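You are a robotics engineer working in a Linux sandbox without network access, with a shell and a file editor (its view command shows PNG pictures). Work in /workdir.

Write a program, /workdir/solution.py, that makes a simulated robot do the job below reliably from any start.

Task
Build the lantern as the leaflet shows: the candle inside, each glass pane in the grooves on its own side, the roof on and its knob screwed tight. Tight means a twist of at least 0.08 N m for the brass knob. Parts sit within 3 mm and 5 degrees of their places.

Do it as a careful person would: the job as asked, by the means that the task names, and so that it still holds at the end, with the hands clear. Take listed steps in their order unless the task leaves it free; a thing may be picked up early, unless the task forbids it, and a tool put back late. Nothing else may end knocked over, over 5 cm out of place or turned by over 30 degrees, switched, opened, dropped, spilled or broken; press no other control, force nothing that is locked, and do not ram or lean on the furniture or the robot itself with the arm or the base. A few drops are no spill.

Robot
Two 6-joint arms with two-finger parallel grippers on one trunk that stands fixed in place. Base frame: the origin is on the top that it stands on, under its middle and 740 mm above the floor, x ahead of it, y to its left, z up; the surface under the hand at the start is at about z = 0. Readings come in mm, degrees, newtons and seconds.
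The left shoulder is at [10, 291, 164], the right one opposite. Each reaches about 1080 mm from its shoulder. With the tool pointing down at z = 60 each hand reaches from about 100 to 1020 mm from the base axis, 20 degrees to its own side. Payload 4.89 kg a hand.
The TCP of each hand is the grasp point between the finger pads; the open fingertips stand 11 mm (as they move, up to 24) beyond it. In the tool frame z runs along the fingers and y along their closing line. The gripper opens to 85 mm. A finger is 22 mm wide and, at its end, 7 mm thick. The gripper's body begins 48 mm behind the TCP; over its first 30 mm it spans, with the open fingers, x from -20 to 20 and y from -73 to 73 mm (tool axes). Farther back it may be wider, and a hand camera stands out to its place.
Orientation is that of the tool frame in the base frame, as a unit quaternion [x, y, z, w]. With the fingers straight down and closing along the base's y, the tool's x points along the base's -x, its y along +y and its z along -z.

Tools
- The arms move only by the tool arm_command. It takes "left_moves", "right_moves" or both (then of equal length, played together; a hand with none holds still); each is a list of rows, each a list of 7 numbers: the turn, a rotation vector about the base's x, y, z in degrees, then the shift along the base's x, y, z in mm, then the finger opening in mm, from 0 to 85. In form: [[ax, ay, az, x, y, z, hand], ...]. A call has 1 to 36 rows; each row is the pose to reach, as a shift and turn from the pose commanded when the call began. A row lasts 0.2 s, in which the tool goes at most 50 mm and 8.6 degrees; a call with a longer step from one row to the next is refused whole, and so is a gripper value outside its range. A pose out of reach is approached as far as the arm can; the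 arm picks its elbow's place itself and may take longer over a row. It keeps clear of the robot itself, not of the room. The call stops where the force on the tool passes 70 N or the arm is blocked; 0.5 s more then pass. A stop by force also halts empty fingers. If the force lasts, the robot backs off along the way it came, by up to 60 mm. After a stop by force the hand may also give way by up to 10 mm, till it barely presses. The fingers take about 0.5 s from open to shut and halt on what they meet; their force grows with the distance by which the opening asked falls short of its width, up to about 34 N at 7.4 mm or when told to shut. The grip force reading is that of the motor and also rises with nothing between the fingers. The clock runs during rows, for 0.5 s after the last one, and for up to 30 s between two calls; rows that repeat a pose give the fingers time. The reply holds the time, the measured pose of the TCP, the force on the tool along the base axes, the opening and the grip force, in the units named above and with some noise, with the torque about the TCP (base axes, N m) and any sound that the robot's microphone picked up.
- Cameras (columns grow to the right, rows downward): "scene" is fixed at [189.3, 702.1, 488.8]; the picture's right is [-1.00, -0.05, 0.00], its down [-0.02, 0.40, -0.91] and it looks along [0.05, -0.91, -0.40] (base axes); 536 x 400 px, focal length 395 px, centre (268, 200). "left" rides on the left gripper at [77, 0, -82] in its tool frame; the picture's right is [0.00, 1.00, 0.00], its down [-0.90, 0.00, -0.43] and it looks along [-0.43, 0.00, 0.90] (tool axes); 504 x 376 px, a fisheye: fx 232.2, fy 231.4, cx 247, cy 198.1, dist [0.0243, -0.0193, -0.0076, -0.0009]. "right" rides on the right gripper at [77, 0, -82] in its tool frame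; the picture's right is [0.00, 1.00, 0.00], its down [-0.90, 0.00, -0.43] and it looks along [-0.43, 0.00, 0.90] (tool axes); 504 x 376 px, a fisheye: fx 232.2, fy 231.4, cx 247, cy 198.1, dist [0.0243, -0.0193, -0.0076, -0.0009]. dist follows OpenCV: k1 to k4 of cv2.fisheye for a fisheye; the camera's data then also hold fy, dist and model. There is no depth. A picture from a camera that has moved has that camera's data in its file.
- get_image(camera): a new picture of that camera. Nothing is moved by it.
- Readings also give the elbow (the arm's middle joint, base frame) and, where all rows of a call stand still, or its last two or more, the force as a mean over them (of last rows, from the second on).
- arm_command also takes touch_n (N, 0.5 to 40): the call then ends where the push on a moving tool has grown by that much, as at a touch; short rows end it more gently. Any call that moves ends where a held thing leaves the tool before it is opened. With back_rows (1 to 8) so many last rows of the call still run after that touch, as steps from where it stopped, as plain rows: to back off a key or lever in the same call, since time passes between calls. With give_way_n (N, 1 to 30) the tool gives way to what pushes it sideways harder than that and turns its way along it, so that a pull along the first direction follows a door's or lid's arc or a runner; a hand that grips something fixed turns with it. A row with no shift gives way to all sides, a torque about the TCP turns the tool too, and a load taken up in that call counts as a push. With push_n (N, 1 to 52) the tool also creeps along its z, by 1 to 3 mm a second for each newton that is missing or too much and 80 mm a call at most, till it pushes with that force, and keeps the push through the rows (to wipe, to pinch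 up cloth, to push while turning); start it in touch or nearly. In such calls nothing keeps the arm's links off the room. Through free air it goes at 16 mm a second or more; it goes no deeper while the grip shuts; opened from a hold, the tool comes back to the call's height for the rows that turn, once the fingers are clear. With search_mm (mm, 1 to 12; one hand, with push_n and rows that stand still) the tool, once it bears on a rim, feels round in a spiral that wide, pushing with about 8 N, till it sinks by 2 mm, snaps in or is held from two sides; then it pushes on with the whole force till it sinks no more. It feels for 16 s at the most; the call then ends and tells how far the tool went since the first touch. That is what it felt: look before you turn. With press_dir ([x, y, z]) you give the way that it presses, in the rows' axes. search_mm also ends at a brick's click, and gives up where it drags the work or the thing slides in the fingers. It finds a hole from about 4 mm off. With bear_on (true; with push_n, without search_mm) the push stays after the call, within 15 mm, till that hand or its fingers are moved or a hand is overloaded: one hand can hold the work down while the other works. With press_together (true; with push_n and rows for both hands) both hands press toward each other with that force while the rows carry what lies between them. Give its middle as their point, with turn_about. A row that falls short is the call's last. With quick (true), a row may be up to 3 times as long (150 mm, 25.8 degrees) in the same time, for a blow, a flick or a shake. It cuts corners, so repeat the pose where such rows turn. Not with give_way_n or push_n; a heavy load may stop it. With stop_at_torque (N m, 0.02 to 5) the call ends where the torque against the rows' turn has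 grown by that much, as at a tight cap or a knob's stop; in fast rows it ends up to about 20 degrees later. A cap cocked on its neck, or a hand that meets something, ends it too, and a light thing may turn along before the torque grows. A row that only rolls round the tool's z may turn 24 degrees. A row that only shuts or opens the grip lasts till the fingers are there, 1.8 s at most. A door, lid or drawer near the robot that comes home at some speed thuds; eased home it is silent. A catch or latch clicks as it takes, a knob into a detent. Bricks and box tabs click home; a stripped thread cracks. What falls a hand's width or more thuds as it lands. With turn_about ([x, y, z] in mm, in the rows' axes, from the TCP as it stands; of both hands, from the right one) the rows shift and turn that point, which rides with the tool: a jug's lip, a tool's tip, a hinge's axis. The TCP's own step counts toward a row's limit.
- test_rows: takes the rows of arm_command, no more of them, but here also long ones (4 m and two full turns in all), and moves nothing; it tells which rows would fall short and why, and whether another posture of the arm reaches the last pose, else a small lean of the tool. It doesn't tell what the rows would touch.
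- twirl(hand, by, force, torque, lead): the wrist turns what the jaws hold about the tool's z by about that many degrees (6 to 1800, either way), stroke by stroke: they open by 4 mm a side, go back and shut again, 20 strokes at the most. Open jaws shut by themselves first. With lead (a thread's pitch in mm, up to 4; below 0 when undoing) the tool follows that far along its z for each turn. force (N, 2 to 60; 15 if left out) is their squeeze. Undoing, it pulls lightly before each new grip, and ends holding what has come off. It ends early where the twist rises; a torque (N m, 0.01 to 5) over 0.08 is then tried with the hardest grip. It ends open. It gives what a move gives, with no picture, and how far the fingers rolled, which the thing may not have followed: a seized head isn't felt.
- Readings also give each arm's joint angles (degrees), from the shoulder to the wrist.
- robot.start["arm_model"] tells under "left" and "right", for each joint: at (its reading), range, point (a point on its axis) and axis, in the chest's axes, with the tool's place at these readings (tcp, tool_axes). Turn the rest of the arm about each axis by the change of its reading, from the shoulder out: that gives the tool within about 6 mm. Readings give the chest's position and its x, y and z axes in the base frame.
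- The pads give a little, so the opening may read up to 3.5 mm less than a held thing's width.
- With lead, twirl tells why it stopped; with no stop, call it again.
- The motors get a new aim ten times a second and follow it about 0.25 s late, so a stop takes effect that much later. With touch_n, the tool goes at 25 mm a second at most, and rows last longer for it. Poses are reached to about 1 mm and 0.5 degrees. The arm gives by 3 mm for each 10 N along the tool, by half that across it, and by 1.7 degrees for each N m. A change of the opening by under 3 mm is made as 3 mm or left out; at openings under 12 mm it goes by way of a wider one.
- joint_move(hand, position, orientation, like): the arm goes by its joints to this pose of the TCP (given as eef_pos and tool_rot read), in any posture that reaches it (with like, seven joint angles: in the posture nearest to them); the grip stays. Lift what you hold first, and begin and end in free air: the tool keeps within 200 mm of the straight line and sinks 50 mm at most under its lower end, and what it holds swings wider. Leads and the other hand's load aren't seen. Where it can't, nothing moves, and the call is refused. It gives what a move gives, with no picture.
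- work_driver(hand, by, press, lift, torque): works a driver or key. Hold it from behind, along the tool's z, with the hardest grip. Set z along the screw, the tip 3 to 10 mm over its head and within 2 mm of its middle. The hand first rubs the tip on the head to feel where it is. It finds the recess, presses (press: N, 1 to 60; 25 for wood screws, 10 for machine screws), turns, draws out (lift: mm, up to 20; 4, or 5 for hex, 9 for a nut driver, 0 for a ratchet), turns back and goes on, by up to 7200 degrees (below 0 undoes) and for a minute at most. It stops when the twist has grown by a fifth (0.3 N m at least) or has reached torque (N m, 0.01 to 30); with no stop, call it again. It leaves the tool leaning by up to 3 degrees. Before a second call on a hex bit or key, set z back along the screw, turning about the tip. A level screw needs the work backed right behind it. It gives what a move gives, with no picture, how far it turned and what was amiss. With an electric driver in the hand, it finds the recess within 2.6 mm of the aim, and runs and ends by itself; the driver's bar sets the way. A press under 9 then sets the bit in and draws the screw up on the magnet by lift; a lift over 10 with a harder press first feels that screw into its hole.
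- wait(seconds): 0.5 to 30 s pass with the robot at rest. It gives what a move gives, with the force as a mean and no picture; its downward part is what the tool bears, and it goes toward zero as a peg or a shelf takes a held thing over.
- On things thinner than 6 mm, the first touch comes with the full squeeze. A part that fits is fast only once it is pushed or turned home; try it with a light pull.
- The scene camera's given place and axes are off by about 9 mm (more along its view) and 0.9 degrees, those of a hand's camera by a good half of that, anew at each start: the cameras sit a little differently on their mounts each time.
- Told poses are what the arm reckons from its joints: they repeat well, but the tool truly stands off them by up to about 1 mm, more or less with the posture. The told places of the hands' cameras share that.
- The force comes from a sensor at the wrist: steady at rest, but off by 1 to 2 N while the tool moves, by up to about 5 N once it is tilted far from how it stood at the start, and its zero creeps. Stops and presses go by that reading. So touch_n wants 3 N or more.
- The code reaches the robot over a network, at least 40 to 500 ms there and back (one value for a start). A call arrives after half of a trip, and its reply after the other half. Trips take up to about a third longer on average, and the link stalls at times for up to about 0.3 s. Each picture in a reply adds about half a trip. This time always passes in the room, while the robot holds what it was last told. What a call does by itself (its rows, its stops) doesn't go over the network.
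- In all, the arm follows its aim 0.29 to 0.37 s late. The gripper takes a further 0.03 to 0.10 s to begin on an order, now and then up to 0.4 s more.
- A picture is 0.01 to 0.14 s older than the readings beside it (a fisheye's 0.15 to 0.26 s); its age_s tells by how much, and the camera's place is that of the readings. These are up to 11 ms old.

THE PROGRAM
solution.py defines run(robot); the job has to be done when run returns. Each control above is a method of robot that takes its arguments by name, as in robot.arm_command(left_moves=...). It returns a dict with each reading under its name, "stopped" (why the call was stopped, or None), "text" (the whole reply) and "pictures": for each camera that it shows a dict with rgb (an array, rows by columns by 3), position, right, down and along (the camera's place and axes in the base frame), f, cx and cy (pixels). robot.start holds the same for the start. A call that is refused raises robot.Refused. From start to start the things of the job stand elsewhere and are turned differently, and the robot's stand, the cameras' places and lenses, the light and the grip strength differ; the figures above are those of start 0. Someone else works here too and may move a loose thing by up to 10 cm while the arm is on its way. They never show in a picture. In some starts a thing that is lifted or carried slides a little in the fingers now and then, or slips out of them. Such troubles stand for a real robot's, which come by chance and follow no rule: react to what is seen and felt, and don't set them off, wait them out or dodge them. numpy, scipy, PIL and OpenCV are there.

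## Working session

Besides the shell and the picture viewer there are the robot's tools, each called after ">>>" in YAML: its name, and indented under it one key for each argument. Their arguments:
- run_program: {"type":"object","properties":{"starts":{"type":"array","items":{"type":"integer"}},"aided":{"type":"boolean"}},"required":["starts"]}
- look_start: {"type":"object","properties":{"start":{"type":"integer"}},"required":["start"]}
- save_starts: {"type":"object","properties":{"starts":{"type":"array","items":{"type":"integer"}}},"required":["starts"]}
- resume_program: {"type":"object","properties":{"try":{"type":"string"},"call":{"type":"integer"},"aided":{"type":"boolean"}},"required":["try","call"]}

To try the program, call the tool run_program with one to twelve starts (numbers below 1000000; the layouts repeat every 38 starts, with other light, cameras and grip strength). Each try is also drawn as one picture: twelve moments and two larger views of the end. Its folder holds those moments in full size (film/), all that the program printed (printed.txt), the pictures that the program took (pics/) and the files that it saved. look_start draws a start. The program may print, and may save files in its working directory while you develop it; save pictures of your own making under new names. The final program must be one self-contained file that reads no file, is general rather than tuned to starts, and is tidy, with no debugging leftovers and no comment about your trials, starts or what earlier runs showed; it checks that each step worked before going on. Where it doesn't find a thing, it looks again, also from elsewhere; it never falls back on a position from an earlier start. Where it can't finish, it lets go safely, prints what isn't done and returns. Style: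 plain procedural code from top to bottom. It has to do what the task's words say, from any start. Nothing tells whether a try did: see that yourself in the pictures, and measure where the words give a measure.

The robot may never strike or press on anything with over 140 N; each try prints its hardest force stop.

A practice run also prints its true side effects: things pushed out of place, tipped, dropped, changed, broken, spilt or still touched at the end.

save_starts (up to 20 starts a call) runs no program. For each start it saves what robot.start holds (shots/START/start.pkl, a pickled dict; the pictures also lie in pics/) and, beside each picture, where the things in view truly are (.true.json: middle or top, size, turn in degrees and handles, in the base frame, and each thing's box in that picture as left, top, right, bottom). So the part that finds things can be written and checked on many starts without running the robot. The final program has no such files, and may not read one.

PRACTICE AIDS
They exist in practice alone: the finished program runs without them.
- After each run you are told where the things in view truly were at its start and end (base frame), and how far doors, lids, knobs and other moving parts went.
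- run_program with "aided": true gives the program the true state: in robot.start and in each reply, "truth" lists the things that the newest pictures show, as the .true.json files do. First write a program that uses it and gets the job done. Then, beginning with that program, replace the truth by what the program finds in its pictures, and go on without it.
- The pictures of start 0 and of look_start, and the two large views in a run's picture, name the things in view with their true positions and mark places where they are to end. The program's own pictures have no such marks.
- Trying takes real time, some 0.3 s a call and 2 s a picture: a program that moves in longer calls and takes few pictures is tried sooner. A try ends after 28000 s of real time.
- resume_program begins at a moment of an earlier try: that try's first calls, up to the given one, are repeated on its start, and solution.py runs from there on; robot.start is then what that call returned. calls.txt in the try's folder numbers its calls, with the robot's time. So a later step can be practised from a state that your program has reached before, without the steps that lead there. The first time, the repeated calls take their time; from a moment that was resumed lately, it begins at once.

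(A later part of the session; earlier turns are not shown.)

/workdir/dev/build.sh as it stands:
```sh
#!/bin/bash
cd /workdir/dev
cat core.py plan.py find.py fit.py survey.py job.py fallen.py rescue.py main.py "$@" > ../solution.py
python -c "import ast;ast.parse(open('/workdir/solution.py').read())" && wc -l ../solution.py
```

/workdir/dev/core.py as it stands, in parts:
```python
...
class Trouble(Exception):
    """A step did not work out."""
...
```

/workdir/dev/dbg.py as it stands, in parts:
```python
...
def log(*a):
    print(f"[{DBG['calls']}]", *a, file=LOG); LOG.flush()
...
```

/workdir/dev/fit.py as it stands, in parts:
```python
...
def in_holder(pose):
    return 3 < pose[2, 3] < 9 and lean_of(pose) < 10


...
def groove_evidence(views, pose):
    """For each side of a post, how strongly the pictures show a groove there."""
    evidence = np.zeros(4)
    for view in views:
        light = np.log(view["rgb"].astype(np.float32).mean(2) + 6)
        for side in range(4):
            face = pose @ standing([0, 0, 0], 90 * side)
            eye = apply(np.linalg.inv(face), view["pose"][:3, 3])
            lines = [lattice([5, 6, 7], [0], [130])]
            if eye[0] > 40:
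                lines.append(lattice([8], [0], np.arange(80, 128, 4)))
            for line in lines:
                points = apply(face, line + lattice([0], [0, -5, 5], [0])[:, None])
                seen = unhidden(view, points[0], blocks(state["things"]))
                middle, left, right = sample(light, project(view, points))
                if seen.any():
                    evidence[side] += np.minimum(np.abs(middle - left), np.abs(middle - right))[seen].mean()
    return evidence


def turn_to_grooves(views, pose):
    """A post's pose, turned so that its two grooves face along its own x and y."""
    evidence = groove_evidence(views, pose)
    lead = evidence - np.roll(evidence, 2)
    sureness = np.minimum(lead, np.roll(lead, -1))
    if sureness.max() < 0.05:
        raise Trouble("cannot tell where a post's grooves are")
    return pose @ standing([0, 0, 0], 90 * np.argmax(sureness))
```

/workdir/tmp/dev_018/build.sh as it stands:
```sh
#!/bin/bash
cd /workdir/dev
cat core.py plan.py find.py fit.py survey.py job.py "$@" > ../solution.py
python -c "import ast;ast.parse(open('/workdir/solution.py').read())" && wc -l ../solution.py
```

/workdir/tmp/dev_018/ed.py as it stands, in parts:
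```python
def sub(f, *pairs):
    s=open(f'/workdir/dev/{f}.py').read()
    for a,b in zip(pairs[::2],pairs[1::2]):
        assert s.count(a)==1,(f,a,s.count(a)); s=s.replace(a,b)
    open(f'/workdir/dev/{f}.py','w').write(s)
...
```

```bash
cd /workdir; cat dev/dbg.py dev/lib.py dev/ed.py dev/sum.sh dev/rsum.sh dev/seg.sh dev/res.py dev/y.py dev/xdrop.py; ls runs | tail -30
```

```text
# ---- dev instrumentation (not part of the final program)
import pickle, time, traceback, copy
np.set_printoptions(suppress=True, linewidth=250, precision=2)
LOG = open('log.txt', 'a'); DBG = {'n': 0, 'calls': 0, 'truth': {}, 'quiet': 0}
def log(*a):
    print(f"[{DBG['calls']}]", *a, file=LOG); LOG.flush()
def ps(p):
    return f"{np.round(p[:3,3],2)} y{yaw_of(p):.2f} l{np.round(np.degrees(p[:2,2]),2)}"
def brief(h):
    r = state['reply']
    return f"{h[0]} t{r['time_s']} p{r[h+'_eef_pos']} F{r[h+'_wrist_force']} T{r[h+'_ft_torque']} gap {r[h+'_finger_gap']}"
def snapshot():
    return copy.deepcopy({k: v for k, v in state.items() if k not in ('robot', 'reply', 'last_fit', 'views')})
def hook(name, before=None, after=None):
    inner = globals()[name]
    def outer(*a, **k):
        if before: before(*a, **k)
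        r = inner(*a, **k)
        if after: after(r, *a, **k)
        return r
    globals()[name] = outer
class Counted:
    def __init__(self, robot): self.robot = robot; self.Refused = robot.Refused; self.start = robot.start
    def __getattr__(self, k):
        def call(**a):
            DBG['calls'] += 1
            r = getattr(self.robot, k)(**a)
            if k == 'get_image': DBG['truth'] = r.get('truth')
            if r.get('stopped') and 'touch_n' not in a or r.get('stopped') and 'as was asked' not in r['stopped']: log('STOP', k, r['stopped'][:110])
            extra = {x: y for x, y in r.items() if not x.startswith(('left', 'right', 'chest', 'time', 'truth', 'pictures', 'text', 'stopped', 'taken'))}
            if extra: log('EXTRA', k, extra)
            return r
        return call
def after_look(v, hand):
    DBG['n'] += 1; v['id'] = DBG['n']; v['hand'] = hand; v['truth'] = DBG['truth']
    pickle.dump({**v, 'state': snapshot()}, open(f"v{DBG['n']:03d}.pkl", 'wb'))
hook('look', after=after_look)
TN = {'base': 'lantern base', 'candle': 'battery candle', 'knob': 'brass knob', 'roof': 'copper roof', 'post': 'grooved post', 'pane': 'glass pane'}
def versus(name, pose, views):
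    T = [t for v in views for t in (v.get('truth') or []) if t['name'] == TN.get(kind(name))]
    if not T: return ''
    c = apply(pose, UP * {'base': 15, 'candle': 17, 'knob': 13, 'roof': 32, 'post': 65, 'pane': 54}[kind(name)])
    t = min(T[::-1], key=lambda t: np.linalg.norm(c - t['centre']))
    return f"| err {np.round(c - t['centre'], 1)} yaw {wrap(yaw_of(pose) - t['yaw'], 90) if name not in ('candle', 'knob') else 0:.1f} tilt {t['tilt']}"
def after_fit(r, views, name, pose, spread, *a, **k):
    if not DBG['quiet']:
        d = np.linalg.inv(pose) @ r[0]
        log(f"  fit {name} v{[v.get('id') for v in views]} s{spread[0]} q{r[1]} d{np.round(d[:3,3],2)} r{np.round(turn_of(d[:3,:3]),2)} {ps(r[0])}", versus(name, r[0], views))
hook('fit_edges', after=after_fit)
def quiet(*a, **k): DBG['quiet'] += 1
def after_refine(r, name, pose, views):
    DBG['quiet'] -= 1; log(f"  found {name} score {DBG['score']:.2f} moved {gap_between(pose, r[0])[0]:.1f} q{r[1].mean():.2f} {ps(r[0])}", versus(name, r[0], views))
hook('refine', quiet, after_refine)
hook('best_match', after=lambda r, *a, **k: DBG.update(score=r[1]))
hook('calibrate', after=lambda r, v: log('cal', *r))
hook('find_all', before=lambda views: log('FIND', [v.get('id') for v in views]), after=lambda r, v: log('missing', [n for n in (*PARTS, 'leaflet') if n not in state['things']]))
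def before_take(name):
    log('TAKE', name, f"cpu {time.process_time():.0f}"); pickle.dump(snapshot(), open(f"state{DBG['calls']}.pkl", 'wb'))
hook('take', before_take)
hook('put', lambda h: log('PUT', h, 'grip', ps(state[h]['held']['grip'])))
hook('weight_on', after=lambda r, h: log('  weight', round(r, 2)))
hook('shows', after=lambda r, name, pose, view: log('  shows', name, r, kind(name) == 'pane' and votes([view], apply(pose, lattice([-28, -14, 0, 14, 28], [0], [40, 70, 98]))[None], blocks(state['things'], [name]))[..., COLOURS.index(name)].mean()))
hook('best_grip', after=lambda r, name, places: name != 'red' and log('  plan', name, round(r[0], 1), r[1], f'lean {lean_of(r[2]):.0f}'))
hook('groove_evidence', after=lambda r, *a: log('  grooves', r))
def after_sink(r, h, name, seat, poses):
    part = tool_pose(h) @ np.linalg.inv(state[h]['held']['grip']); d = (part - seat)[:3, 3] @ tool_pose(h)[:3, :3]
    log(f"  peck {name} off {np.round(d[:2],1)} -> above {r:.1f}", brief(h))
hook('sink', after=after_sink)
def after_ends(r, view, name, pose, about, spread):
    d = np.linalg.inv(about) @ r @ np.linalg.inv(pose) @ about
    log(f"  ends {name} v{view['id']} d{np.round(d[[0,2],3],1)} pitch {turn_of(d[:3,:3])[1]:.1f}", versus(name, r, [view]))
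hook('fit_ends', after=after_ends)
hook('spot_fallen', after=lambda r, name, views: log('SPOT', name, np.round(r[0][:3, 3]), f'yaw {yaw_of(r[0]):.0f} score {r[1]:.2f}'))
hook('search_pose', after=lambda r, name, views, spot: log('  search', name, [v['id'] for v in views], np.round(waist_of(name, r)[:3, 3], 1), f'tilt {tilt_of(r):.1f}', versus(name, r, views)))
hook('right_way_up', before=lambda name, pose, views: name not in ('roof', 'knob') and log('  top', np.round(ends_evidence(name, pose, views) if kind(name) == 'post' else [top_evidence(name, pose, v) for v in views], 2)))
hook('pick_up', before=lambda name, pose, views: log('PICK', name, f'tilt {tilt_of(pose):.1f}'), after=lambda r, *a: log('  picked', r, brief(state['hand'])))
hook('push_free', before=lambda name, pose: log('DRAG', name), after=lambda r, *a: log('  dragged', brief(state['hand'])))
def before_over(h):
    log('HAND OVER', brief(h), ps(state[h]['held']['grip'])); pickle.dump(snapshot(), open(f"state{DBG['calls']}.pkl", 'wb'))
hook('hand_over', before_over, lambda r, h: log('  handed', brief(OTHER[h])))
hook('recover', lambda name: pickle.dump({**snapshot(), 'views': state['views']}, open(f"state{DBG['calls']}.pkl", 'wb')))
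def print(*a, **k):
    if k: return __builtins__['print'](*a, **k) if isinstance(__builtins__, dict) else __builtins__.print(*a, **k)
    log('PRINT', *a)
def before_stock(*a):
    h = state['hand']; held = state[h]['held']
    log('STOCK', brief(h), held and held['name'])
hook('take_stock', before_stock)
def after_overview(views, hand, *a):
    if DBG['n'] > 16:
        T = {(t['name'], tuple(t['centre'])): t for v in views for t in v['truth'] or []}
        for t in T.values():
            if 'holder' not in t['name'] and 'leaf' not in t['name'] and (t['tilt'] > 4 or t['foot_top_z'][0] < 2 and t['name'] in ('grooved post', 'glass pane')): log('  ODD', t)
hook('overview', after=after_overview)
_run = run
def run(robot):
    try: _run(Counted(robot)); log('END ok', state['reply']['time_s'], f"cpu {time.process_time():.0f}")
    except Exception: log('END crash', traceback.format_exc())
import sys, pickle, json, glob
sys.path.insert(0, '/workdir/dev')
from core import *
from PIL import Image
np.set_printoptions(suppress=True, linewidth=200, precision=2)
def ld(f): return pickle.load(open(f, 'rb'))
def save(im, name='a'): Image.fromarray(np.clip(im, 0, 255).astype(np.uint8)).save(f'/workdir/tmp/{name}.png')
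def tile(ims, cols):
    ims = [i if i.ndim == 3 else np.dstack([i] * 3) for i in ims]
    h = max(i.shape[0] for i in ims); w = max(i.shape[1] for i in ims)
    W = np.zeros((h * ((len(ims) + cols - 1) // cols), w * cols, 3), np.uint8)
    for k, i in enumerate(ims): W[k // cols * h:k // cols * h + i.shape[0], k % cols * w:k % cols * w + i.shape[1]] = np.clip(i, 0, 255)
    return W
def zoom(view, centre, half, s=6, pts=(), colour=(0, 255, 0)):
    c = np.round(project(view, centre)).astype(int)
    M = np.array([[s, 0, (half - c[0]) * s], [0, s, (half - c[1]) * s]], float)
    im = cv2.warpAffine(view['rgb'], M, (2 * half * s, 2 * half * s), flags=cv2.INTER_CUBIC)
    for p in (project(view, pts) if len(pts) else []):
        q = M @ np.r_[p, 1]
        if abs(q).max() < 1e4: cv2.circle(im, tuple(np.round(q * 16).astype(int)), 16, colour, -1, cv2.LINE_AA, 4)
    return im
def things(s):
    seen = {}
    for f in glob.glob(f'/workdir/shots/{s}/pics/*.true.json'):
        d = json.load(open(f))
        for t in (d if isinstance(d, list) else d.get('things', d)):
            seen[(t['name'], tuple(t['centre']))] = t
    return [t for k, t in sorted(seen.items())]
def load_modules(g, *names):
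    for f in names: exec(open(f'/workdir/dev/{f}.py').read(), g)
def fitpic(k=0, half=None, s=None, size=400):
    views, seen, pose, values = state['last_fit']
    view, pts, pix, nrm = seen[k]
    m = project(view, apply(pose, pts)); c = (m.min(0) + m.max(0)) / 2
    half = half or np.ptp(m, axis=0).max() / 2 + 8; s = size / 2 / half
    M = np.array([[s, 0, (half - c[0]) * s], [0, s, (half - c[1]) * s]], float)
    im = cv2.warpAffine(view['rgb'], M, (size, size), flags=cv2.INTER_CUBIC)
    for P, col in ((pix, (255, 0, 255)), (m, (0, 255, 0))):
        for p in P: cv2.circle(im, tuple(np.round(M @ np.r_[p, 1] * 16).astype(int)), 10, col, -1, cv2.LINE_AA, 4)
    return im
def load_all(g): load_modules(g, 'plan', 'find', 'fit', 'survey', 'job', 'fallen', 'rescue', 'main')
def lv(run, n):
    v = ld(f'/workdir/runs/{run}/v{n:03d}.pkl'); state.update(v.pop('state')); return v
def ps(p): return f"{np.round(p[:3,3],2)} y{yaw_of(p):.2f} l{np.round(np.degrees(p[:2,2]),2)}"
def gam(im, g=0.65): return 255 * (np.clip(im, 0, 255) / 255.) ** g
def sub(f, *pairs):
    s=open(f'/workdir/dev/{f}.py').read()
    for a,b in zip(pairs[::2],pairs[1::2]):
        assert s.count(a)==1,(f,a,s.count(a)); s=s.replace(a,b)
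    open(f'/workdir/dev/{f}.py','w').write(s)
def func(f, name, new):
    import re
    s=open(f'/workdir/dev/{f}.py').read()
    a=s.index(f'def {name}(')
    m=re.search(r'\n\n\n(?=\S)', s[a:])
    b=a+m.start()+1 if m else len(s)
    open(f'/workdir/dev/{f}.py','w').write(s[:a]+new.strip('\n')+'\n'+s[b:] if new.strip() else s[:a]+s[b+2:])
#!/bin/bash
# short summary of runs: sum.sh 018 [pattern]
for d in /workdir/runs/$1_start*; do echo "== $(basename $d)"; grep -E "${2:-STOP|EXTRA|PRINT|ODD|END|Error|missing \[.+\]}" $d/log.txt | cut -c1-${3:-200} | head -${4:-14}; done
#!/bin/bash
for d in /workdir/runs/$1_start*; do echo "== $(basename $d)"; grep -E "${P:-PRINT|RESULT|DRAG|STOP arm|crash|Error|PICK|ODD}" $d/log.txt | sed -E "s/'size[^]]*\], //; s/'name': //; s/, 'foot_top.*//; s/ T\[[^]]*\]//; s/PRINT At the //; s/'//g" | cut -c1-${W:-110} | uniq -f1 | head -${2:-30}; done
#!/bin/bash
# seg.sh RUN START fromcall tocall [width]
awk -v a=$3 -v b=$4 '{n=substr($1,2)+0; if(n>=a&&n<=b)print}' /workdir/runs/$1_start$2/log.txt | grep -vE "${X:-found |FIND|STOCK|weight|ODD|plan |  fit base|missing}" | sed -E 's/ +/ /g; s/ T\[[^]]*\]//' | cut -c1-${5:-175}
def restore(robot, run, n):
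    s = pickle.load(open(f'/workdir/runs/{run}/v{n:03d}.pkl', 'rb'))['state'] if n < 1000 else pickle.load(open(f'/workdir/runs/{run}/state{n-1000}.pkl', 'rb'))
    state.update({'handled': set(s['doubtful']), **s}); state['robot'] = Counted(robot); order('wait', seconds=0.5); DBG['n'] = 200
def tr(h, tag, *names):
    r = state['robot'].get_image(camera=h)
    log(tag, brief(h), [(t['name'], t['centre'], t['yaw'], t['tilt']) for t in r['truth'] if any(n in t['name'] for n in names)])
def finish(name, n=0, sure=False):
    while name not in state['built'] and n<6:
        try:
            if not sure: take_stock(name,n)
            else: work_on(name)
            sure=True
        except Trouble as e: print(f'At the {name}: {e}'); n+=1; sure=False
    log('RESULT',name,name in state['built'],n)
def run(robot):
    try:
        restore(robot,'035_start22',170); finish('red')
    except Exception: log('END crash',traceback.format_exc())
# experiment: take one part early, let it fall in transit, recover it and go on till it is built
PLAN = {}
def run(robot):
    try:
        begin(Counted(robot)); find_all(first_survey()); T=state['things']
        rng=np.random.default_rng(int(abs(T['base'][0,3]*100))+SEED)
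        for name in NAMES:
            while next_part()!=name and name!='knob': work_on(next_part())
            take(name); h=state['hand']; lvl=travel_height(GRIP_HEIGHT[kind(name)])
            a=raised(state[h]['aim'],lvl); go(h,a)
            d=(T['base'][:3,3]-a[:3,3])*[1,1,0]; n=np.linalg.norm(d); b=shifted(a,d/n*rng.uniform(50,max(60,n-20))+vec(*rng.normal(0,15,2),0))
            if clearance(h,[b],30).min()<0: b=frame([330,0,lvl],a[:3,:3]); travel(h,b); a=b; b=shifted(b,vec(60,0,0))
            P=steps_between(a,b,min(30,gap_between(a,b)[0]/5)); rows=[row_to(a,p,0 if k<len(P)-2 else WIDTH[kind(name)]+14) for k,p in enumerate(P)]
            order('arm_command',**{h+'_moves':rows+[rows[-1]]*3}); state[h].update(aim=tool_pose(h),gap=60.0,held=None); state['failed grips'].clear()
            log('DROPPED',name,ps(b)); sure=False; n=0
            while name not in state['built'] and n<6:
                try:
                    if not sure: take_stock(name,n)
                    elif name=='knob' and state[state['hand']]['held'] and not state[state['hand']]['held']['offers']: break
                    else: work_on(name)
                    sure=True
                except Trouble as e: print(f'At the {name}: {e}'); n+=1; sure=False
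            log('RESULT',name,name in state['built'],n)
            if name not in state['built']: break
    except Exception: log('END crash',traceback.format_exc())
SEED=3; NAMES=["candle",*POSTS,*PANES,"roof"]
029_start31
030_start10
030_start11
030_start19
031_start10
031_start11
031_start19
032_start19
033_start10
033_start19
033_start22
033_start31
034_start12
034_start22
034_start26
034_start3
034_start31
034_start5
035_start12
035_start22
035_start26
035_start3
035_start31
036_start22
037_start22
038_start22
039_start12
039_start26
039_start3
039_start31
```

```bash
cd /workdir/dev; cat > /tmp/e.py <<'EOF'
import sys; sys.path.insert(0,'/workdir/dev')
from ed import *
sub('fit','''    """For each side of a post, how strongly the pictures show a groove there."""
    evidence = np.zeros(4)''','''    """For each side of a post, how strongly the pictures show a groove in its top and one along its face."""
    evidence = np.zeros((2, 4))''',
'''            for line in lines:
''','''            for where, line in enumerate(lines):
''','evidence[side] +=','evidence[where, side] +=',
'''    evidence = groove_evidence(views, pose)
    lead = evidence - np.roll(evidence, 2)
''','''    notches, furrows = groove_evidence(views, pose)
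    if not in_holder(pose) and np.sort(notches)[2:].sum() < 0.55:
        raise Trouble("a post has no grooves at its upper end")
    lead = notches + furrows - np.roll(notches + furrows, 2)
''')
sub('dbg',"log('  grooves', r))","log('  grooves', r.ravel()))")
EOF
python /tmp/e.py; cd ..; dev/build.sh dbg.py
```

```text
1853 ../solution.py
```

>>> run_program:
  starts: [110,111,112,113,114,115,116,117,118,119,120,121]
  aided: true

```text
start 110: the program ran to its end; ended at 1086 s after 576 calls; force stops 0; side effects: none; picture: runs/040_start110/film.png
truly, at the start (base frame, mm): lantern base middle [419.0, -158.0, 15.0], turned 179.0 degrees; grooved post middle [363.0, -263.0, 71.0], turned 91.0 degrees; grooved post middle [364.0, -311.0, 71.0], turned -179.0 degrees; grooved post middle [365.0, -359.0, 71.0], turned 91.0 degrees; grooved post middle [366.0, -407.0, 71.0], turned -179.0 degrees; battery candle middle [259.0, -531.0, 17.0], turned -38.0 degrees; glass pane middle [112.0, 19.0, 60.0], turned -98.0 degrees; glass pane middle [238.0, 94.0, 60.0], turned -63.0 degrees; glass pane middle [128.0, 132.0, 60.0], turned -98.0 degrees; glass pane middle [293.0, -6.0, 60.0], turned -63.0 degrees; copper roof middle [244.0, -286.0, 32.0], turned 88.0 degrees; brass knob middle [182.0, -147.0, 13.0], turned -17.0 degrees; lantern leaflet middle [632.0, -114.0, 133.0], turned -82.0 degrees; pane holder middle [265.0, 44.0, 10.0], turned -63.0 degrees; post holder middle [364.0, -335.0, 11.0], turned -89.0 degrees
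truly, at the end (base frame, mm): lantern base middle [418.0, -158.0, 15.0], turned 175.0 degrees; grooved post middle [370.0, -199.0, 69.0], turned -5.0 degrees; grooved post middle [377.0, -109.0, 69.0], turned -95.0 degrees; grooved post middle [459.0, -206.0, 69.0], turned 86.0 degrees; glass pane middle [373.0, -154.0, 76.0], turned -95.0 degrees; glass pane middle [415.0, -202.0, 76.0], turned 175.0 degrees; copper roof middle [418.0, -158.0, 157.0], turned 86.0 degrees; brass knob middle [418.0, -158.0, 191.0], turned 10.0 degrees

start 111: the program ran to its end; ended at 927 s after 525 calls; force stops 0; side effects: none; picture: runs/040_start111/film.png
truly, at the start (base frame, mm): lantern base middle [398.0, -132.0, 15.0], turned -163.0 degrees; grooved post middle [446.0, -306.0, 71.0], turned 78.0 degrees; grooved post middle [436.0, -353.0, 71.0], turned 168.0 degrees; grooved post middle [427.0, -400.0, 71.0], turned 78.0 degrees; grooved post middle [417.0, -447.0, 71.0], turned 168.0 degrees; battery candle middle [237.0, -97.0, 17.0], turned 146.0 degrees; glass pane middle [169.0, 36.0, 60.0], turned -73.0 degrees; glass pane middle [348.0, 135.0, 60.0], turned -109.0 degrees; glass pane middle [137.0, 145.0, 60.0], turned -73.0 degrees; glass pane middle [313.0, 27.0, 60.0], turned -109.0 degrees; copper roof middle [259.0, -460.0, 32.0], turned 58.0 degrees; brass knob middle [246.0, -318.0, 13.0], turned 167.0 degrees; lantern leaflet middle [617.0, -56.0, 133.0], turned -90.0 degrees; post holder middle [432.0, -377.0, 11.0], turned -102.0 degrees; pane holder middle [331.0, 81.0, 10.0], turned -109.0 degrees; pane holder middle [152.0, 90.0, 10.0], turned -73.0 degrees
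truly, at the end (base frame, mm): lantern base middle [397.0, -133.0, 15.0], turned -175.0 degrees; grooved post middle [356.0, -181.0, 69.0], turned 5.0 degrees; grooved post middle [438.0, -84.0, 69.0], turned -175.0 degrees; grooved post middle [348.0, -92.0, 69.0], turned -86.0 degrees; glass pane middle [393.0, -88.0, 76.0], turned 5.0 degrees; glass pane middle [352.0, -137.0, 76.0], turned 95.0 degrees; copper roof middle [397.0, -133.0, 157.0], turned 6.0 degrees; brass knob middle [397.0, -133.0, 191.0], turned 178.0 degrees

start 112: the program ran to its end; ended at 1000 s after 504 calls; force stops 0; side effects: none; picture: runs/040_start112/film.png
truly, at the start (base frame, mm): lantern base middle [348.0, -36.0, 15.0], turned -104.0 degrees; grooved post middle [361.0, -176.0, 71.0], turned 104.0 degrees; grooved post middle [373.0, -222.0, 71.0], turned -166.0 degrees; grooved post middle [384.0, -269.0, 71.0], turned 104.0 degrees; grooved post middle [395.0, -316.0, 71.0], turned -166.0 degrees; battery candle middle [154.0, 12.0, 17.0], turned -99.0 degrees; glass pane middle [256.0, 174.0, 60.0], turned -96.0 degrees; glass pane middle [413.0, 256.0, 60.0], turned -115.0 degrees; glass pane middle [267.0, 287.0, 60.0], turned -96.0 degrees; glass pane middle [366.0, 152.0, 60.0], turned -115.0 degrees; copper roof middle [187.0, -223.0, 32.0], turned 176.0 degrees; brass knob middle [224.0, 43.0, 13.0], turned -108.0 degrees; lantern leaflet middle [622.0, 16.0, 133.0], turned -96.0 degrees; pane holder middle [389.0, 204.0, 10.0], turned -115.0 degrees; pane holder middle [260.0, 231.0, 10.0], turned -96.0 degrees; post holder middle [378.0, -246.0, 11.0], turned -76.0 degrees
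truly, at the end (base frame, mm): lantern base middle [348.0, -36.0, 15.0], turned -108.0 degrees; grooved post middle [318.0, 20.0, 69.0], turned -107.0 degrees; grooved post middle [404.0, -7.0, 69.0], turned 163.0 degrees; grooved post middle [291.0, -66.0, 69.0], turned -18.0 degrees; glass pane middle [361.0, 7.0, 76.0], turned 163.0 degrees; glass pane middle [304.0, -22.0, 76.0], turned 73.0 degrees; glass pane middle [334.0, -79.0, 76.0], turned 163.0 degrees; copper roof middle [348.0, -36.0, 157.0], turned 163.0 degrees; brass knob middle [348.0, -36.0, 191.0], turned -95.0 degrees

start 113: the program ran to its end; ended at 991 s after 517 calls; force stops 0; side effects: none; picture: runs/040_start113/film.png
truly, at the start (base frame, mm): lantern base middle [178.0, -63.0, 15.0], turned 35.0 degrees; grooved post middle [347.0, -101.0, 71.0], turned 99.0 degrees; grooved post middle [355.0, -149.0, 71.0], turned -171.0 degrees; grooved post middle [363.0, -196.0, 71.0], turned 99.0 degrees; grooved post middle [370.0, -243.0, 71.0], turned -171.0 degrees; battery candle middle [142.0, 129.0, 17.0], turned -63.0 degrees; glass pane middle [264.0, 94.0, 60.0], turned -85.0 degrees; glass pane middle [396.0, 244.0, 60.0], turned -94.0 degrees; glass pane middle [253.0, 207.0, 60.0], turned -85.0 degrees; glass pane middle [391.0, 130.0, 60.0], turned -94.0 degrees; copper roof middle [91.0, -248.0, 32.0], turned 151.0 degrees; brass knob middle [487.0, -381.0, 13.0], turned -85.0 degrees; pane holder middle [393.0, 187.0, 10.0], turned -94.0 degrees; lantern leaflet middle [603.0, -104.0, 133.0], turned -72.0 degrees; post holder middle [359.0, -172.0, 11.0], turned -81.0 degrees; pane holder middle [257.0, 150.0, 10.0], turned -85.0 degrees
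truly, at the end (base frame, mm): lantern base middle [179.0, -63.0, 15.0], turned 28.0 degrees; grooved post middle [240.0, -81.0, 69.0], turned 118.0 degrees; grooved post middle [118.0, -44.0, 69.0], turned -62.0 degrees; grooved post middle [160.0, -123.0, 69.0], turned 29.0 degrees; grooved post middle [197.0, -2.0, 69.0], turned -152.0 degrees; battery candle middle [179.0, -62.0, 39.0], turned -95.0 degrees; glass pane middle [200.0, -102.0, 76.0], turned -152.0 degrees; glass pane middle [218.0, -41.0, 76.0], turned 118.0 degrees; glass pane middle [157.0, -23.0, 76.0], turned 28.0 degrees; glass pane middle [139.0, -83.0, 76.0], turned 118.0 degrees; copper roof middle [179.0, -62.0, 157.0], turned -151.0 degrees; brass knob middle [179.0, -62.0, 191.0], turned -108.0 degrees

start 114: the program ran to its end; ended at 1042 s after 510 calls; force stops 0; side effects: none; picture: runs/040_start114/film.png
truly, at the start (base frame, mm): lantern base middle [328.0, -80.0, 15.0], turned -77.0 degrees; grooved post middle [401.0, -240.0, 71.0], turned 82.0 degrees; grooved post middle [394.0, -288.0, 71.0], turned 172.0 degrees; grooved post middle [387.0, -335.0, 71.0], turned 82.0 degrees; grooved post middle [380.0, -383.0, 71.0], turned 172.0 degrees; battery candle middle [198.0, -81.0, 17.0], turned 165.0 degrees; glass pane middle [130.0, 69.0, 60.0], turned -91.0 degrees; glass pane middle [255.0, 194.0, 60.0], turned -75.0 degrees; glass pane middle [132.0, 183.0, 60.0], turned -91.0 degrees; glass pane middle [287.0, 85.0, 60.0], turned -75.0 degrees; copper roof middle [213.0, -368.0, 32.0], turned -139.0 degrees; brass knob middle [397.0, -447.0, 13.0], turned 119.0 degrees; lantern leaflet middle [601.0, -19.0, 133.0], turned -98.0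 degrees; pane holder middle [271.0, 139.0, 10.0], turned -75.0 degrees; post holder middle [390.0, -312.0, 11.0], turned -98.0 degrees
truly, at the end (base frame, mm): lantern base middle [327.0, -79.0, 15.0], turned -77.0 degrees; glass pane middle [316.0, -35.0, 76.0], turned 13.0 degrees; glass pane middle [283.0, -89.0, 76.0], turned -77.0 degrees; copper roof middle [327.0, -79.0, 157.0], turned -76.0 degrees; brass knob middle [327.0, -79.0, 191.0], turned -46.0 degrees

start 115: the program ran to its end; ended at 1483 s after 729 calls; force stops 0; side effects: none; picture: runs/040_start115/film.png
truly, at the start (base frame, mm): lantern base middle [231.0, -83.0, 15.0], turned -30.0 degrees; grooved post middle [403.0, -126.0, 71.0], turned 107.0 degrees; grooved post middle [417.0, -172.0, 71.0], turned -163.0 degrees; grooved post middle [432.0, -218.0, 71.0], turned 107.0 degrees; grooved post middle [446.0, -263.0, 71.0], turned -163.0 degrees; battery candle middle [424.0, -51.0, 17.0], turned -78.0 degrees; glass pane middle [181.0, 72.0, 60.0], turned -84.0 degrees; glass pane middle [301.0, 323.0, 60.0], turned -98.0 degrees; glass pane middle [289.0, 209.0, 60.0], turned -98.0 degrees; copper roof middle [240.0, -268.0, 32.0], turned -124.0 degrees; brass knob middle [327.0, 77.0, 13.0], turned -52.0 degrees; lantern leaflet middle [641.0, -62.0, 133.0], turned -93.0 degrees; post holder middle [424.0, -195.0, 11.0], turned -73.0 degrees; pane holder middle [295.0, 266.0, 10.0], turned -98.0 degrees
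truly, at the end (base frame, mm): lantern base middle [231.0, -83.0, 15.0], turned -31.0 degrees; grooved post middle [247.0, -144.0, 69.0], turned 60.0 degrees; grooved post middle [215.0, -21.0, 69.0], turned -120.0 degrees; grooved post middle [293.0, -67.0, 69.0], turned 149.0 degrees; grooved post middle [169.0, -99.0, 69.0], turned -30.0 degrees; battery candle middle [231.0, -84.0, 39.0], turned 162.0 degrees; glass pane middle [270.0, -105.0, 76.0], turned 60.0 degrees; glass pane middle [254.0, -44.0, 76.0], turned 150.0 degrees; glass pane middle [192.0, -60.0, 76.0], turned 60.0 degrees; glass pane middle [209.0, -122.0, 76.0], turned 150.0 degrees; copper roof middle [231.0, -83.0, 157.0], turned -120.0 degrees; brass knob middle [231.0, -83.0, 191.0], turned -49.0 degrees

start 116: the program ran to its end; ended at 1121 s after 541 calls; force stops 0; side effects: none; picture: runs/040_start116/film.png
truly, at the start (base frame, mm): lantern base middle [368.0, -22.0, 15.0], turned -86.0 degrees; grooved post middle [316.0, -147.0, 71.0], turned 128.0 degrees; grooved post middle [346.0, -185.0, 71.0], turned -142.0 degrees; grooved post middle [375.0, -223.0, 71.0], turned 128.0 degrees; grooved post middle [405.0, -261.0, 71.0], turned -142.0 degrees; battery candle middle [163.0, 48.0, 17.0], turned -11.0 degrees; glass pane middle [164.0, 259.0, 60.0], turned -103.0 degrees; glass pane middle [327.0, 224.0, 60.0], turned -110.0 degrees; glass pane middle [190.0, 370.0, 60.0], turned -103.0 degrees; glass pane middle [292.0, 116.0, 60.0], turned -110.0 degrees; copper roof middle [184.0, -227.0, 32.0], turned 175.0 degrees; brass knob middle [49.0, 115.0, 13.0], turned 80.0 degrees; lantern leaflet middle [596.0, 18.0, 133.0], turned -98.0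 degrees; post holder middle [360.0, -204.0, 11.0], turned -52.0 degrees; pane holder middle [309.0, 170.0, 10.0], turned -110.0 degrees
truly, at the end (base frame, mm): lantern base middle [368.0, -23.0, 15.0], turned -93.0 degrees; grooved post middle [325.0, 24.0, 69.0], turned -93.0 degrees; grooved post middle [320.0, -66.0, 69.0], turned -3.0 degrees; glass pane middle [322.0, -21.0, 76.0], turned 87.0 degrees; copper roof middle [367.0, -23.0, 157.0], turned 178.0 degrees; brass knob middle [367.0, -23.0, 191.0], turned 142.0 degrees

start 117: the program ran to its end; ended at 1725 s after 917 calls; force stops 0; side effects: none; picture: runs/040_start117/film.png
truly, at the start (base frame, mm): lantern base middle [216.0, 68.0, 15.0], turned 129.0 degrees; grooved post middle [397.0, -56.0, 71.0], turned 101.0 degrees; grooved post middle [406.0, -103.0, 71.0], turned -169.0 degrees; grooved post middle [415.0, -150.0, 71.0], turned 101.0 degrees; grooved post middle [425.0, -197.0, 71.0], turned -169.0 degrees; battery candle middle [442.0, 117.0, 17.0], turned 39.0 degrees; glass pane middle [277.0, 264.0, 60.0], turned -67.0 degrees; glass pane middle [412.0, 351.0, 60.0], turned -102.0 degrees; glass pane middle [232.0, 369.0, 60.0], turned -67.0 degrees; glass pane middle [390.0, 239.0, 60.0], turned -102.0 degrees; copper roof middle [248.0, -169.0, 32.0], turned -97.0 degrees; brass knob middle [360.0, 114.0, 13.0], turned -32.0 degrees; lantern leaflet middle [634.0, -38.0, 133.0], turned -80.0 degrees; post holder middle [411.0, -126.0, 11.0], turned -79.0 degrees; pane holder middle [401.0, 295.0, 10.0], turned -102.0 degrees; pane holder middle [254.0, 316.0, 10.0], turned -67.0 degrees
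truly, at the end (base frame, mm): lantern base middle [216.0, 68.0, 15.0], turned 130.0 degrees; grooved post middle [280.0, 62.0, 69.0], turned 130.0 degrees; grooved post middle [153.0, 74.0, 69.0], turned -50.0 degrees; grooved post middle [210.0, 5.0, 69.0], turned 39.0 degrees; grooved post middle [222.0, 132.0, 69.0], turned -141.0 degrees; glass pane middle [245.0, 33.0, 76.0], turned -141.0 degrees; glass pane middle [251.0, 96.0, 76.0], turned 130.0 degrees; glass pane middle [188.0, 103.0, 76.0], turned 40.0 degrees; glass pane middle [182.0, 40.0, 76.0], turned 130.0 degrees; copper roof middle [216.0, 69.0, 157.0], turned -50.0 degrees; brass knob middle [305.0, 150.0, 13.0], turned -39.0 degrees

start 118: the program ran to its end; ended at 1351 s after 720 calls; force stops 0; side effects: none; picture: runs/040_start118/film.png
truly, at the start (base frame, mm): lantern base middle [184.0, -25.0, 15.0], turned 136.0 degrees; grooved post middle [391.0, -66.0, 71.0], turned 83.0 degrees; grooved post middle [385.0, -114.0, 71.0], turned 173.0 degrees; grooved post middle [379.0, -162.0, 71.0], turned 83.0 degrees; grooved post middle [374.0, -209.0, 71.0], turned 173.0 degrees; battery candle middle [436.0, 36.0, 17.0], turned -73.0 degrees; glass pane middle [195.0, 245.0, 60.0], turned -91.0 degrees; glass pane middle [396.0, 362.0, 60.0], turned -89.0 degrees; glass pane middle [198.0, 359.0, 60.0], turned -91.0 degrees; glass pane middle [401.0, 248.0, 60.0], turned -89.0 degrees; copper roof middle [147.0, -232.0, 32.0], turned -154.0 degrees; brass knob middle [340.0, -294.0, 13.0], turned 127.0 degrees; lantern leaflet middle [641.0, 45.0, 133.0], turned -84.0 degrees; pane holder middle [399.0, 305.0, 10.0], turned -89.0 degrees; post holder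 middle [382.0, -138.0, 11.0], turned -97.0 degrees; pane holder middle [195.0, 302.0, 10.0], turned -91.0 degrees
truly, at the end (base frame, mm): lantern base middle [186.0, -26.0, 15.0], turned 123.0 degrees; grooved post middle [199.0, 36.0, 69.0], turned -147.0 degrees; grooved post middle [248.0, -40.0, 69.0], turned 124.0 degrees; glass pane middle [223.0, -1.0, 76.0], turned 123.0 degrees; copper roof middle [186.0, -26.0, 157.0], turned -146.0 degrees; brass knob middle [186.0, -26.0, 191.0], turned -136.0 degrees

start 119: the program ran to its end; ended at 970 s after 516 calls; force stops 0; side effects: none; picture: runs/040_start119/film.png
truly, at the start (base frame, mm): lantern base middle [299.0, 53.0, 15.0], turned -172.0 degrees; grooved post middle [380.0, -121.0, 71.0], turned 101.0 degrees; grooved post middle [389.0, -168.0, 71.0], turned -169.0 degrees; grooved post middle [398.0, -215.0, 71.0], turned 101.0 degrees; grooved post middle [407.0, -262.0, 71.0], turned -169.0 degrees; battery candle middle [240.0, -140.0, 17.0], turned -114.0 degrees; glass pane middle [163.0, 165.0, 60.0], turned -71.0 degrees; glass pane middle [277.0, 309.0, 60.0], turned -94.0 degrees; glass pane middle [130.0, 275.0, 60.0], turned -71.0 degrees; glass pane middle [271.0, 195.0, 60.0], turned -94.0 degrees; copper roof middle [188.0, -287.0, 32.0], turned 137.0 degrees; brass knob middle [402.0, 108.0, 13.0], turned 67.0 degrees; pane holder middle [274.0, 252.0, 10.0], turned -94.0 degrees; pane holder middle [146.0, 220.0, 10.0], turned -71.0 degrees; lantern leaflet middle [593.0, 27.0, 133.0], turned -79.0 degrees; post holder middle [394.0, -192.0, 11.0], turned -79.0 degrees
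truly, at the end (base frame, mm): lantern base middle [299.0, 53.0, 15.0], turned -176.0 degrees; grooved post middle [346.0, 11.0, 69.0], turned 95.0 degrees; grooved post middle [250.0, 95.0, 69.0], turned -86.0 degrees; grooved post middle [257.0, 5.0, 69.0], turned 4.0 degrees; glass pane middle [302.0, 8.0, 76.0], turned -176.0 degrees; glass pane middle [253.0, 49.0, 76.0], turned 94.0 degrees; copper roof middle [298.0, 53.0, 157.0], turned -175.0 degrees; brass knob middle [298.0, 53.0, 191.0], turned -166.0 degrees

start 120: the program ran to its end; ended at 1017 s after 524 calls; force stops 0; side effects: none; picture: runs/040_start120/film.png
truly, at the start (base frame, mm): lantern base middle [277.0, -13.0, 15.0], turned 125.0 degrees; grooved post middle [423.0, -75.0, 71.0], turned 93.0 degrees; grooved post middle [426.0, -123.0, 71.0], turned -177.0 degrees; grooved post middle [429.0, -171.0, 71.0], turned 93.0 degrees; grooved post middle [431.0, -219.0, 71.0], turned -177.0 degrees; battery candle middle [402.0, 82.0, 17.0], turned -93.0 degrees; glass pane middle [199.0, 235.0, 60.0], turned -88.0 degrees; glass pane middle [289.0, 336.0, 60.0], turned -83.0 degrees; glass pane middle [195.0, 349.0, 60.0], turned -88.0 degrees; glass pane middle [306.0, 223.0, 60.0], turned -83.0 degrees; copper roof middle [206.0, -240.0, 32.0], turned 27.0 degrees; brass knob middle [381.0, 200.0, 13.0], turned -54.0 degrees; post holder middle [427.0, -147.0, 11.0], turned -87.0 degrees; lantern leaflet middle [619.0, 143.0, 133.0], turned -82.0 degrees; pane holder middle [297.0, 280.0, 10.0], turned -83.0 degrees
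truly, at the end (base frame, mm): lantern base middle [278.0, -13.0, 15.0], turned 116.0 degrees; grooved post middle [257.0, -74.0, 69.0], turned 27.0 degrees; grooved post middle [338.0, -34.0, 69.0], turned 116.0 degrees; grooved post middle [298.0, 47.0, 69.0], turned -154.0 degrees; grooved post middle [218.0, 7.0, 69.0], turned -64.0 degrees; battery candle middle [277.0, -14.0, 39.0], turned -127.0 degrees; glass pane middle [298.0, -54.0, 76.0], turned -154.0 degrees; glass pane middle [318.0, 7.0, 76.0], turned 117.0 degrees; glass pane middle [258.0, 27.0, 76.0], turned 27.0 degrees; glass pane middle [237.0, -33.0, 76.0], turned 117.0 degrees; copper roof middle [278.0, -13.0, 157.0], turned 117.0 degrees; brass knob middle [278.0, -13.0, 191.0], turned -142.0 degrees

start 121: the program ran to its end; ended at 1030 s after 590 calls; force stops 0; side effects: none; picture: runs/040_start121/film.png
truly, at the start (base frame, mm): lantern base middle [357.0, -20.0, 15.0], turned -117.0 degrees; grooved post middle [380.0, -220.0, 71.0], turned 67.0 degrees; grooved post middle [361.0, -265.0, 71.0], turned 157.0 degrees; grooved post middle [342.0, -309.0, 71.0], turned 67.0 degrees; grooved post middle [323.0, -353.0, 71.0], turned 157.0 degrees; battery candle middle [164.0, -45.0, 17.0], turned -176.0 degrees; glass pane middle [202.0, 78.0, 60.0], turned -58.0 degrees; glass pane middle [323.0, 272.0, 60.0], turned -54.0 degrees; glass pane middle [142.0, 175.0, 60.0], turned -58.0 degrees; glass pane middle [391.0, 181.0, 60.0], turned -54.0 degrees; copper roof middle [117.0, -212.0, 32.0], turned 45.0 degrees; brass knob middle [109.0, -30.0, 13.0], turned -160.0 degrees; lantern leaflet middle [620.0, 9.0, 133.0], turned -78.0 degrees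; post holder middle [351.0, -287.0, 11.0], turned -113.0 degrees; pane holder middle [357.0, 226.0, 10.0], turned -54.0 degrees
truly, at the end (base frame, mm): lantern base middle [356.0, -20.0, 15.0], turned -117.0 degrees; grooved post middle [295.0, -40.0, 69.0], turned -27.0 degrees; grooved post middle [336.0, 40.0, 69.0], turned -117.0 degrees; glass pane middle [315.0, 0.0, 76.0], turned 63.0 degrees; glass pane middle [335.0, -61.0, 76.0], turned 153.0 degrees; copper roof middle [356.0, -20.0, 157.0], turned 154.0 degrees; brass knob middle [356.0, -20.0, 191.0], turned 30.0 degrees
```

```bash
cd /workdir; dev/sum.sh 040 "STOP arm|EXTRA arm|PRINT At|PRINT Not|PRINT Stop|ODD|crash|Error|missing \[.+\]" 170 22
```

```text
== 040_start110
[433] PRINT At the roof: the roof is not where it was.
== 040_start111
== 040_start112
== 040_start113
== 040_start114
== 040_start115
[227] STOP arm_command stopped in row 15 (left hand): the held thing left the tool; the commanded pose is now the measured one
[227] EXTRA arm_command {'heard': 'thud'}
[227] PRINT At the post 4: the left arm stopped: stopped in row 15 (left hand): the held thing left the tool; the commanded pose is now the measured one.
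[245]   ODD {'name': 'grooved post', 'centre': [246.0, -179.0, 8.0], 'size': [16.0, 16.0, 130.0], 'yaw': -124.0, 'tilt': 90, 'foot_top_z': [0.0, 16.0]}
[263]   ODD {'name': 'grooved post', 'centre': [246.0, -179.0, 8.0], 'size': [16.0, 16.0, 130.0], 'yaw': -124.0, 'tilt': 90, 'foot_top_z': [0.0, 16.0]}
[287] PRINT At the post 4: the post 4 had to be pushed into the open.
[304]   ODD {'name': 'grooved post', 'centre': [292.0, -208.0, 8.0], 'size': [16.0, 16.0, 130.0], 'yaw': -121.0, 'tilt': 90, 'foot_top_z': [0.0, 16.0]}
[322]   ODD {'name': 'grooved post', 'centre': [292.0, -208.0, 8.0], 'size': [16.0, 16.0, 130.0], 'yaw': -121.0, 'tilt': 90, 'foot_top_z': [0.0, 16.0]}
[350] PRINT At the post 4: the post 4 had to be pushed into the open.
[367]   ODD {'name': 'grooved post', 'centre': [344.0, -235.0, 8.0], 'size': [16.0, 16.0, 130.0], 'yaw': -119.0, 'tilt': 90, 'foot_top_z': [0.0, 16.0]}
[385]   ODD {'name': 'grooved post', 'centre': [344.0, -235.0, 8.0], 'size': [16.0, 16.0, 130.0], 'yaw': -119.0, 'tilt': 90, 'foot_top_z': [0.0, 16.0]}
[385] missing ['post 4']
== 040_start116
[435] PRINT At the roof: the base is not where it was.
[452] missing ['roof', 'leaflet']
== 040_start117
[463] STOP arm_command stopped in row 5 (right hand): the held thing left the tool; the commanded pose is now the measured one
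[463] PRINT At the knob: the right arm stopped: stopped in row 5 (right hand): the held thing left the tool; the commanded pose is now the measured one.
[481]   ODD {'name': 'brass knob', 'centre': [397.0, 122.0, 13.0], 'size': [26.0, 26.0, 26.0], 'yaw': -130.0, 'tilt': 180, 'foot_top_z': [0.0, 26.0]}
[499]   ODD {'name': 'brass knob', 'centre': [397.0, 122.0, 13.0], 'size': [26.0, 26.0, 26.0], 'yaw': -130.0, 'tilt': 180, 'foot_top_z': [0.0, 26.0]}
[527] STOP arm_command stopped in row 3 (left hand): the held thing left the tool; the commanded pose is now the measured one
[527] PRINT At the knob: the left arm stopped: stopped in row 3 (left hand): the held thing left the tool; the commanded pose is now the measured one.
[544]   ODD {'name': 'brass knob', 'centre': [378.0, 106.0, 13.0], 'size': [26.0, 26.0, 26.0], 'yaw': -34.0, 'tilt': 180, 'foot_top_z': [0.0, 26.0]}
[562]   ODD {'name': 'brass knob', 'centre': [378.0, 106.0, 13.0], 'size': [26.0, 26.0, 26.0], 'yaw': -34.0, 'tilt': 180, 'foot_top_z': [0.0, 26.0]}
[591] PRINT At the knob: the knob had to be pushed into the open.
[608]   ODD {'name': 'brass knob', 'centre': [371.0, 125.0, 13.0], 'size': [26.0, 26.0, 26.0], 'yaw': -50.0, 'tilt': 180, 'foot_top_z': [0.0, 26.0]}
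[626]   ODD {'name': 'brass knob', 'centre': [371.0, 125.0, 13.0], 'size': [26.0, 26.0, 26.0], 'yaw': -50.0, 'tilt': 180, 'foot_top_z': [0.0, 26.0]}
[663] STOP arm_command stopped in row 6 (left hand): the held thing left the tool; the commanded pose is now the measured one
[663] PRINT At the knob: the left arm stopped: stopped in row 6 (left hand): the held thing left the tool; the commanded pose is now the measured one.
[681]   ODD {'name': 'brass knob', 'centre': [372.0, 125.0, 13.0], 'size': [26.0, 26.0, 26.0], 'yaw': -42.0, 'tilt': 180, 'foot_top_z': [0.0, 26.0]}
[699]   ODD {'name': 'brass knob', 'centre': [372.0, 125.0, 13.0], 'size': [26.0, 26.0, 26.0], 'yaw': -42.0, 'tilt': 180, 'foot_top_z': [0.0, 26.0]}
[729] PRINT At the knob: the knob had to be pushed into the open.
[746]   ODD {'name': 'brass knob', 'centre': [349.0, 125.0, 13.0], 'size': [26.0, 26.0, 26.0], 'yaw': -42.0, 'tilt': 180, 'foot_top_z': [0.0, 26.0]}
[764]   ODD {'name': 'brass knob', 'centre': [349.0, 125.0, 13.0], 'size': [26.0, 26.0, 26.0], 'yaw': -42.0, 'tilt': 180, 'foot_top_z': [0.0, 26.0]}
[789] PRINT At the knob: the knob had to be pushed into the open.
[806]   ODD {'name': 'brass knob', 'centre': [342.0, 129.0, 13.0], 'size': [26.0, 26.0, 26.0], 'yaw': -42.0, 'tilt': 180, 'foot_top_z': [0.0, 26.0]}
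[824]   ODD {'name': 'brass knob', 'centre': [342.0, 129.0, 13.0], 'size': [26.0, 26.0, 26.0], 'yaw': -42.0, 'tilt': 180, 'foot_top_z': [0.0, 26.0]}
[852] PRINT At the knob: the knob had to be pushed into the open.
== 040_start118
[429] STOP arm_command stopped in row 4 (left hand): the held thing left the tool; the commanded pose is now the measured one
[429] PRINT At the roof: the left arm stopped: stopped in row 4 (left hand): the held thing left the tool; the commanded pose is now the measured one.
[502] PRINT At the roof: the roof is not between the fingers.
[607] PRINT At the knob: the knob is not where it was.
== 040_start119
== 040_start120
== 040_start121
[426] STOP arm_command stopped in row 4 (left hand): the held thing left the tool; the commanded pose is now the measured one
[426] PRINT At the roof: the left arm stopped: stopped in row 4 (left hand): the held thing left the tool; the commanded pose is now the measured one.
```

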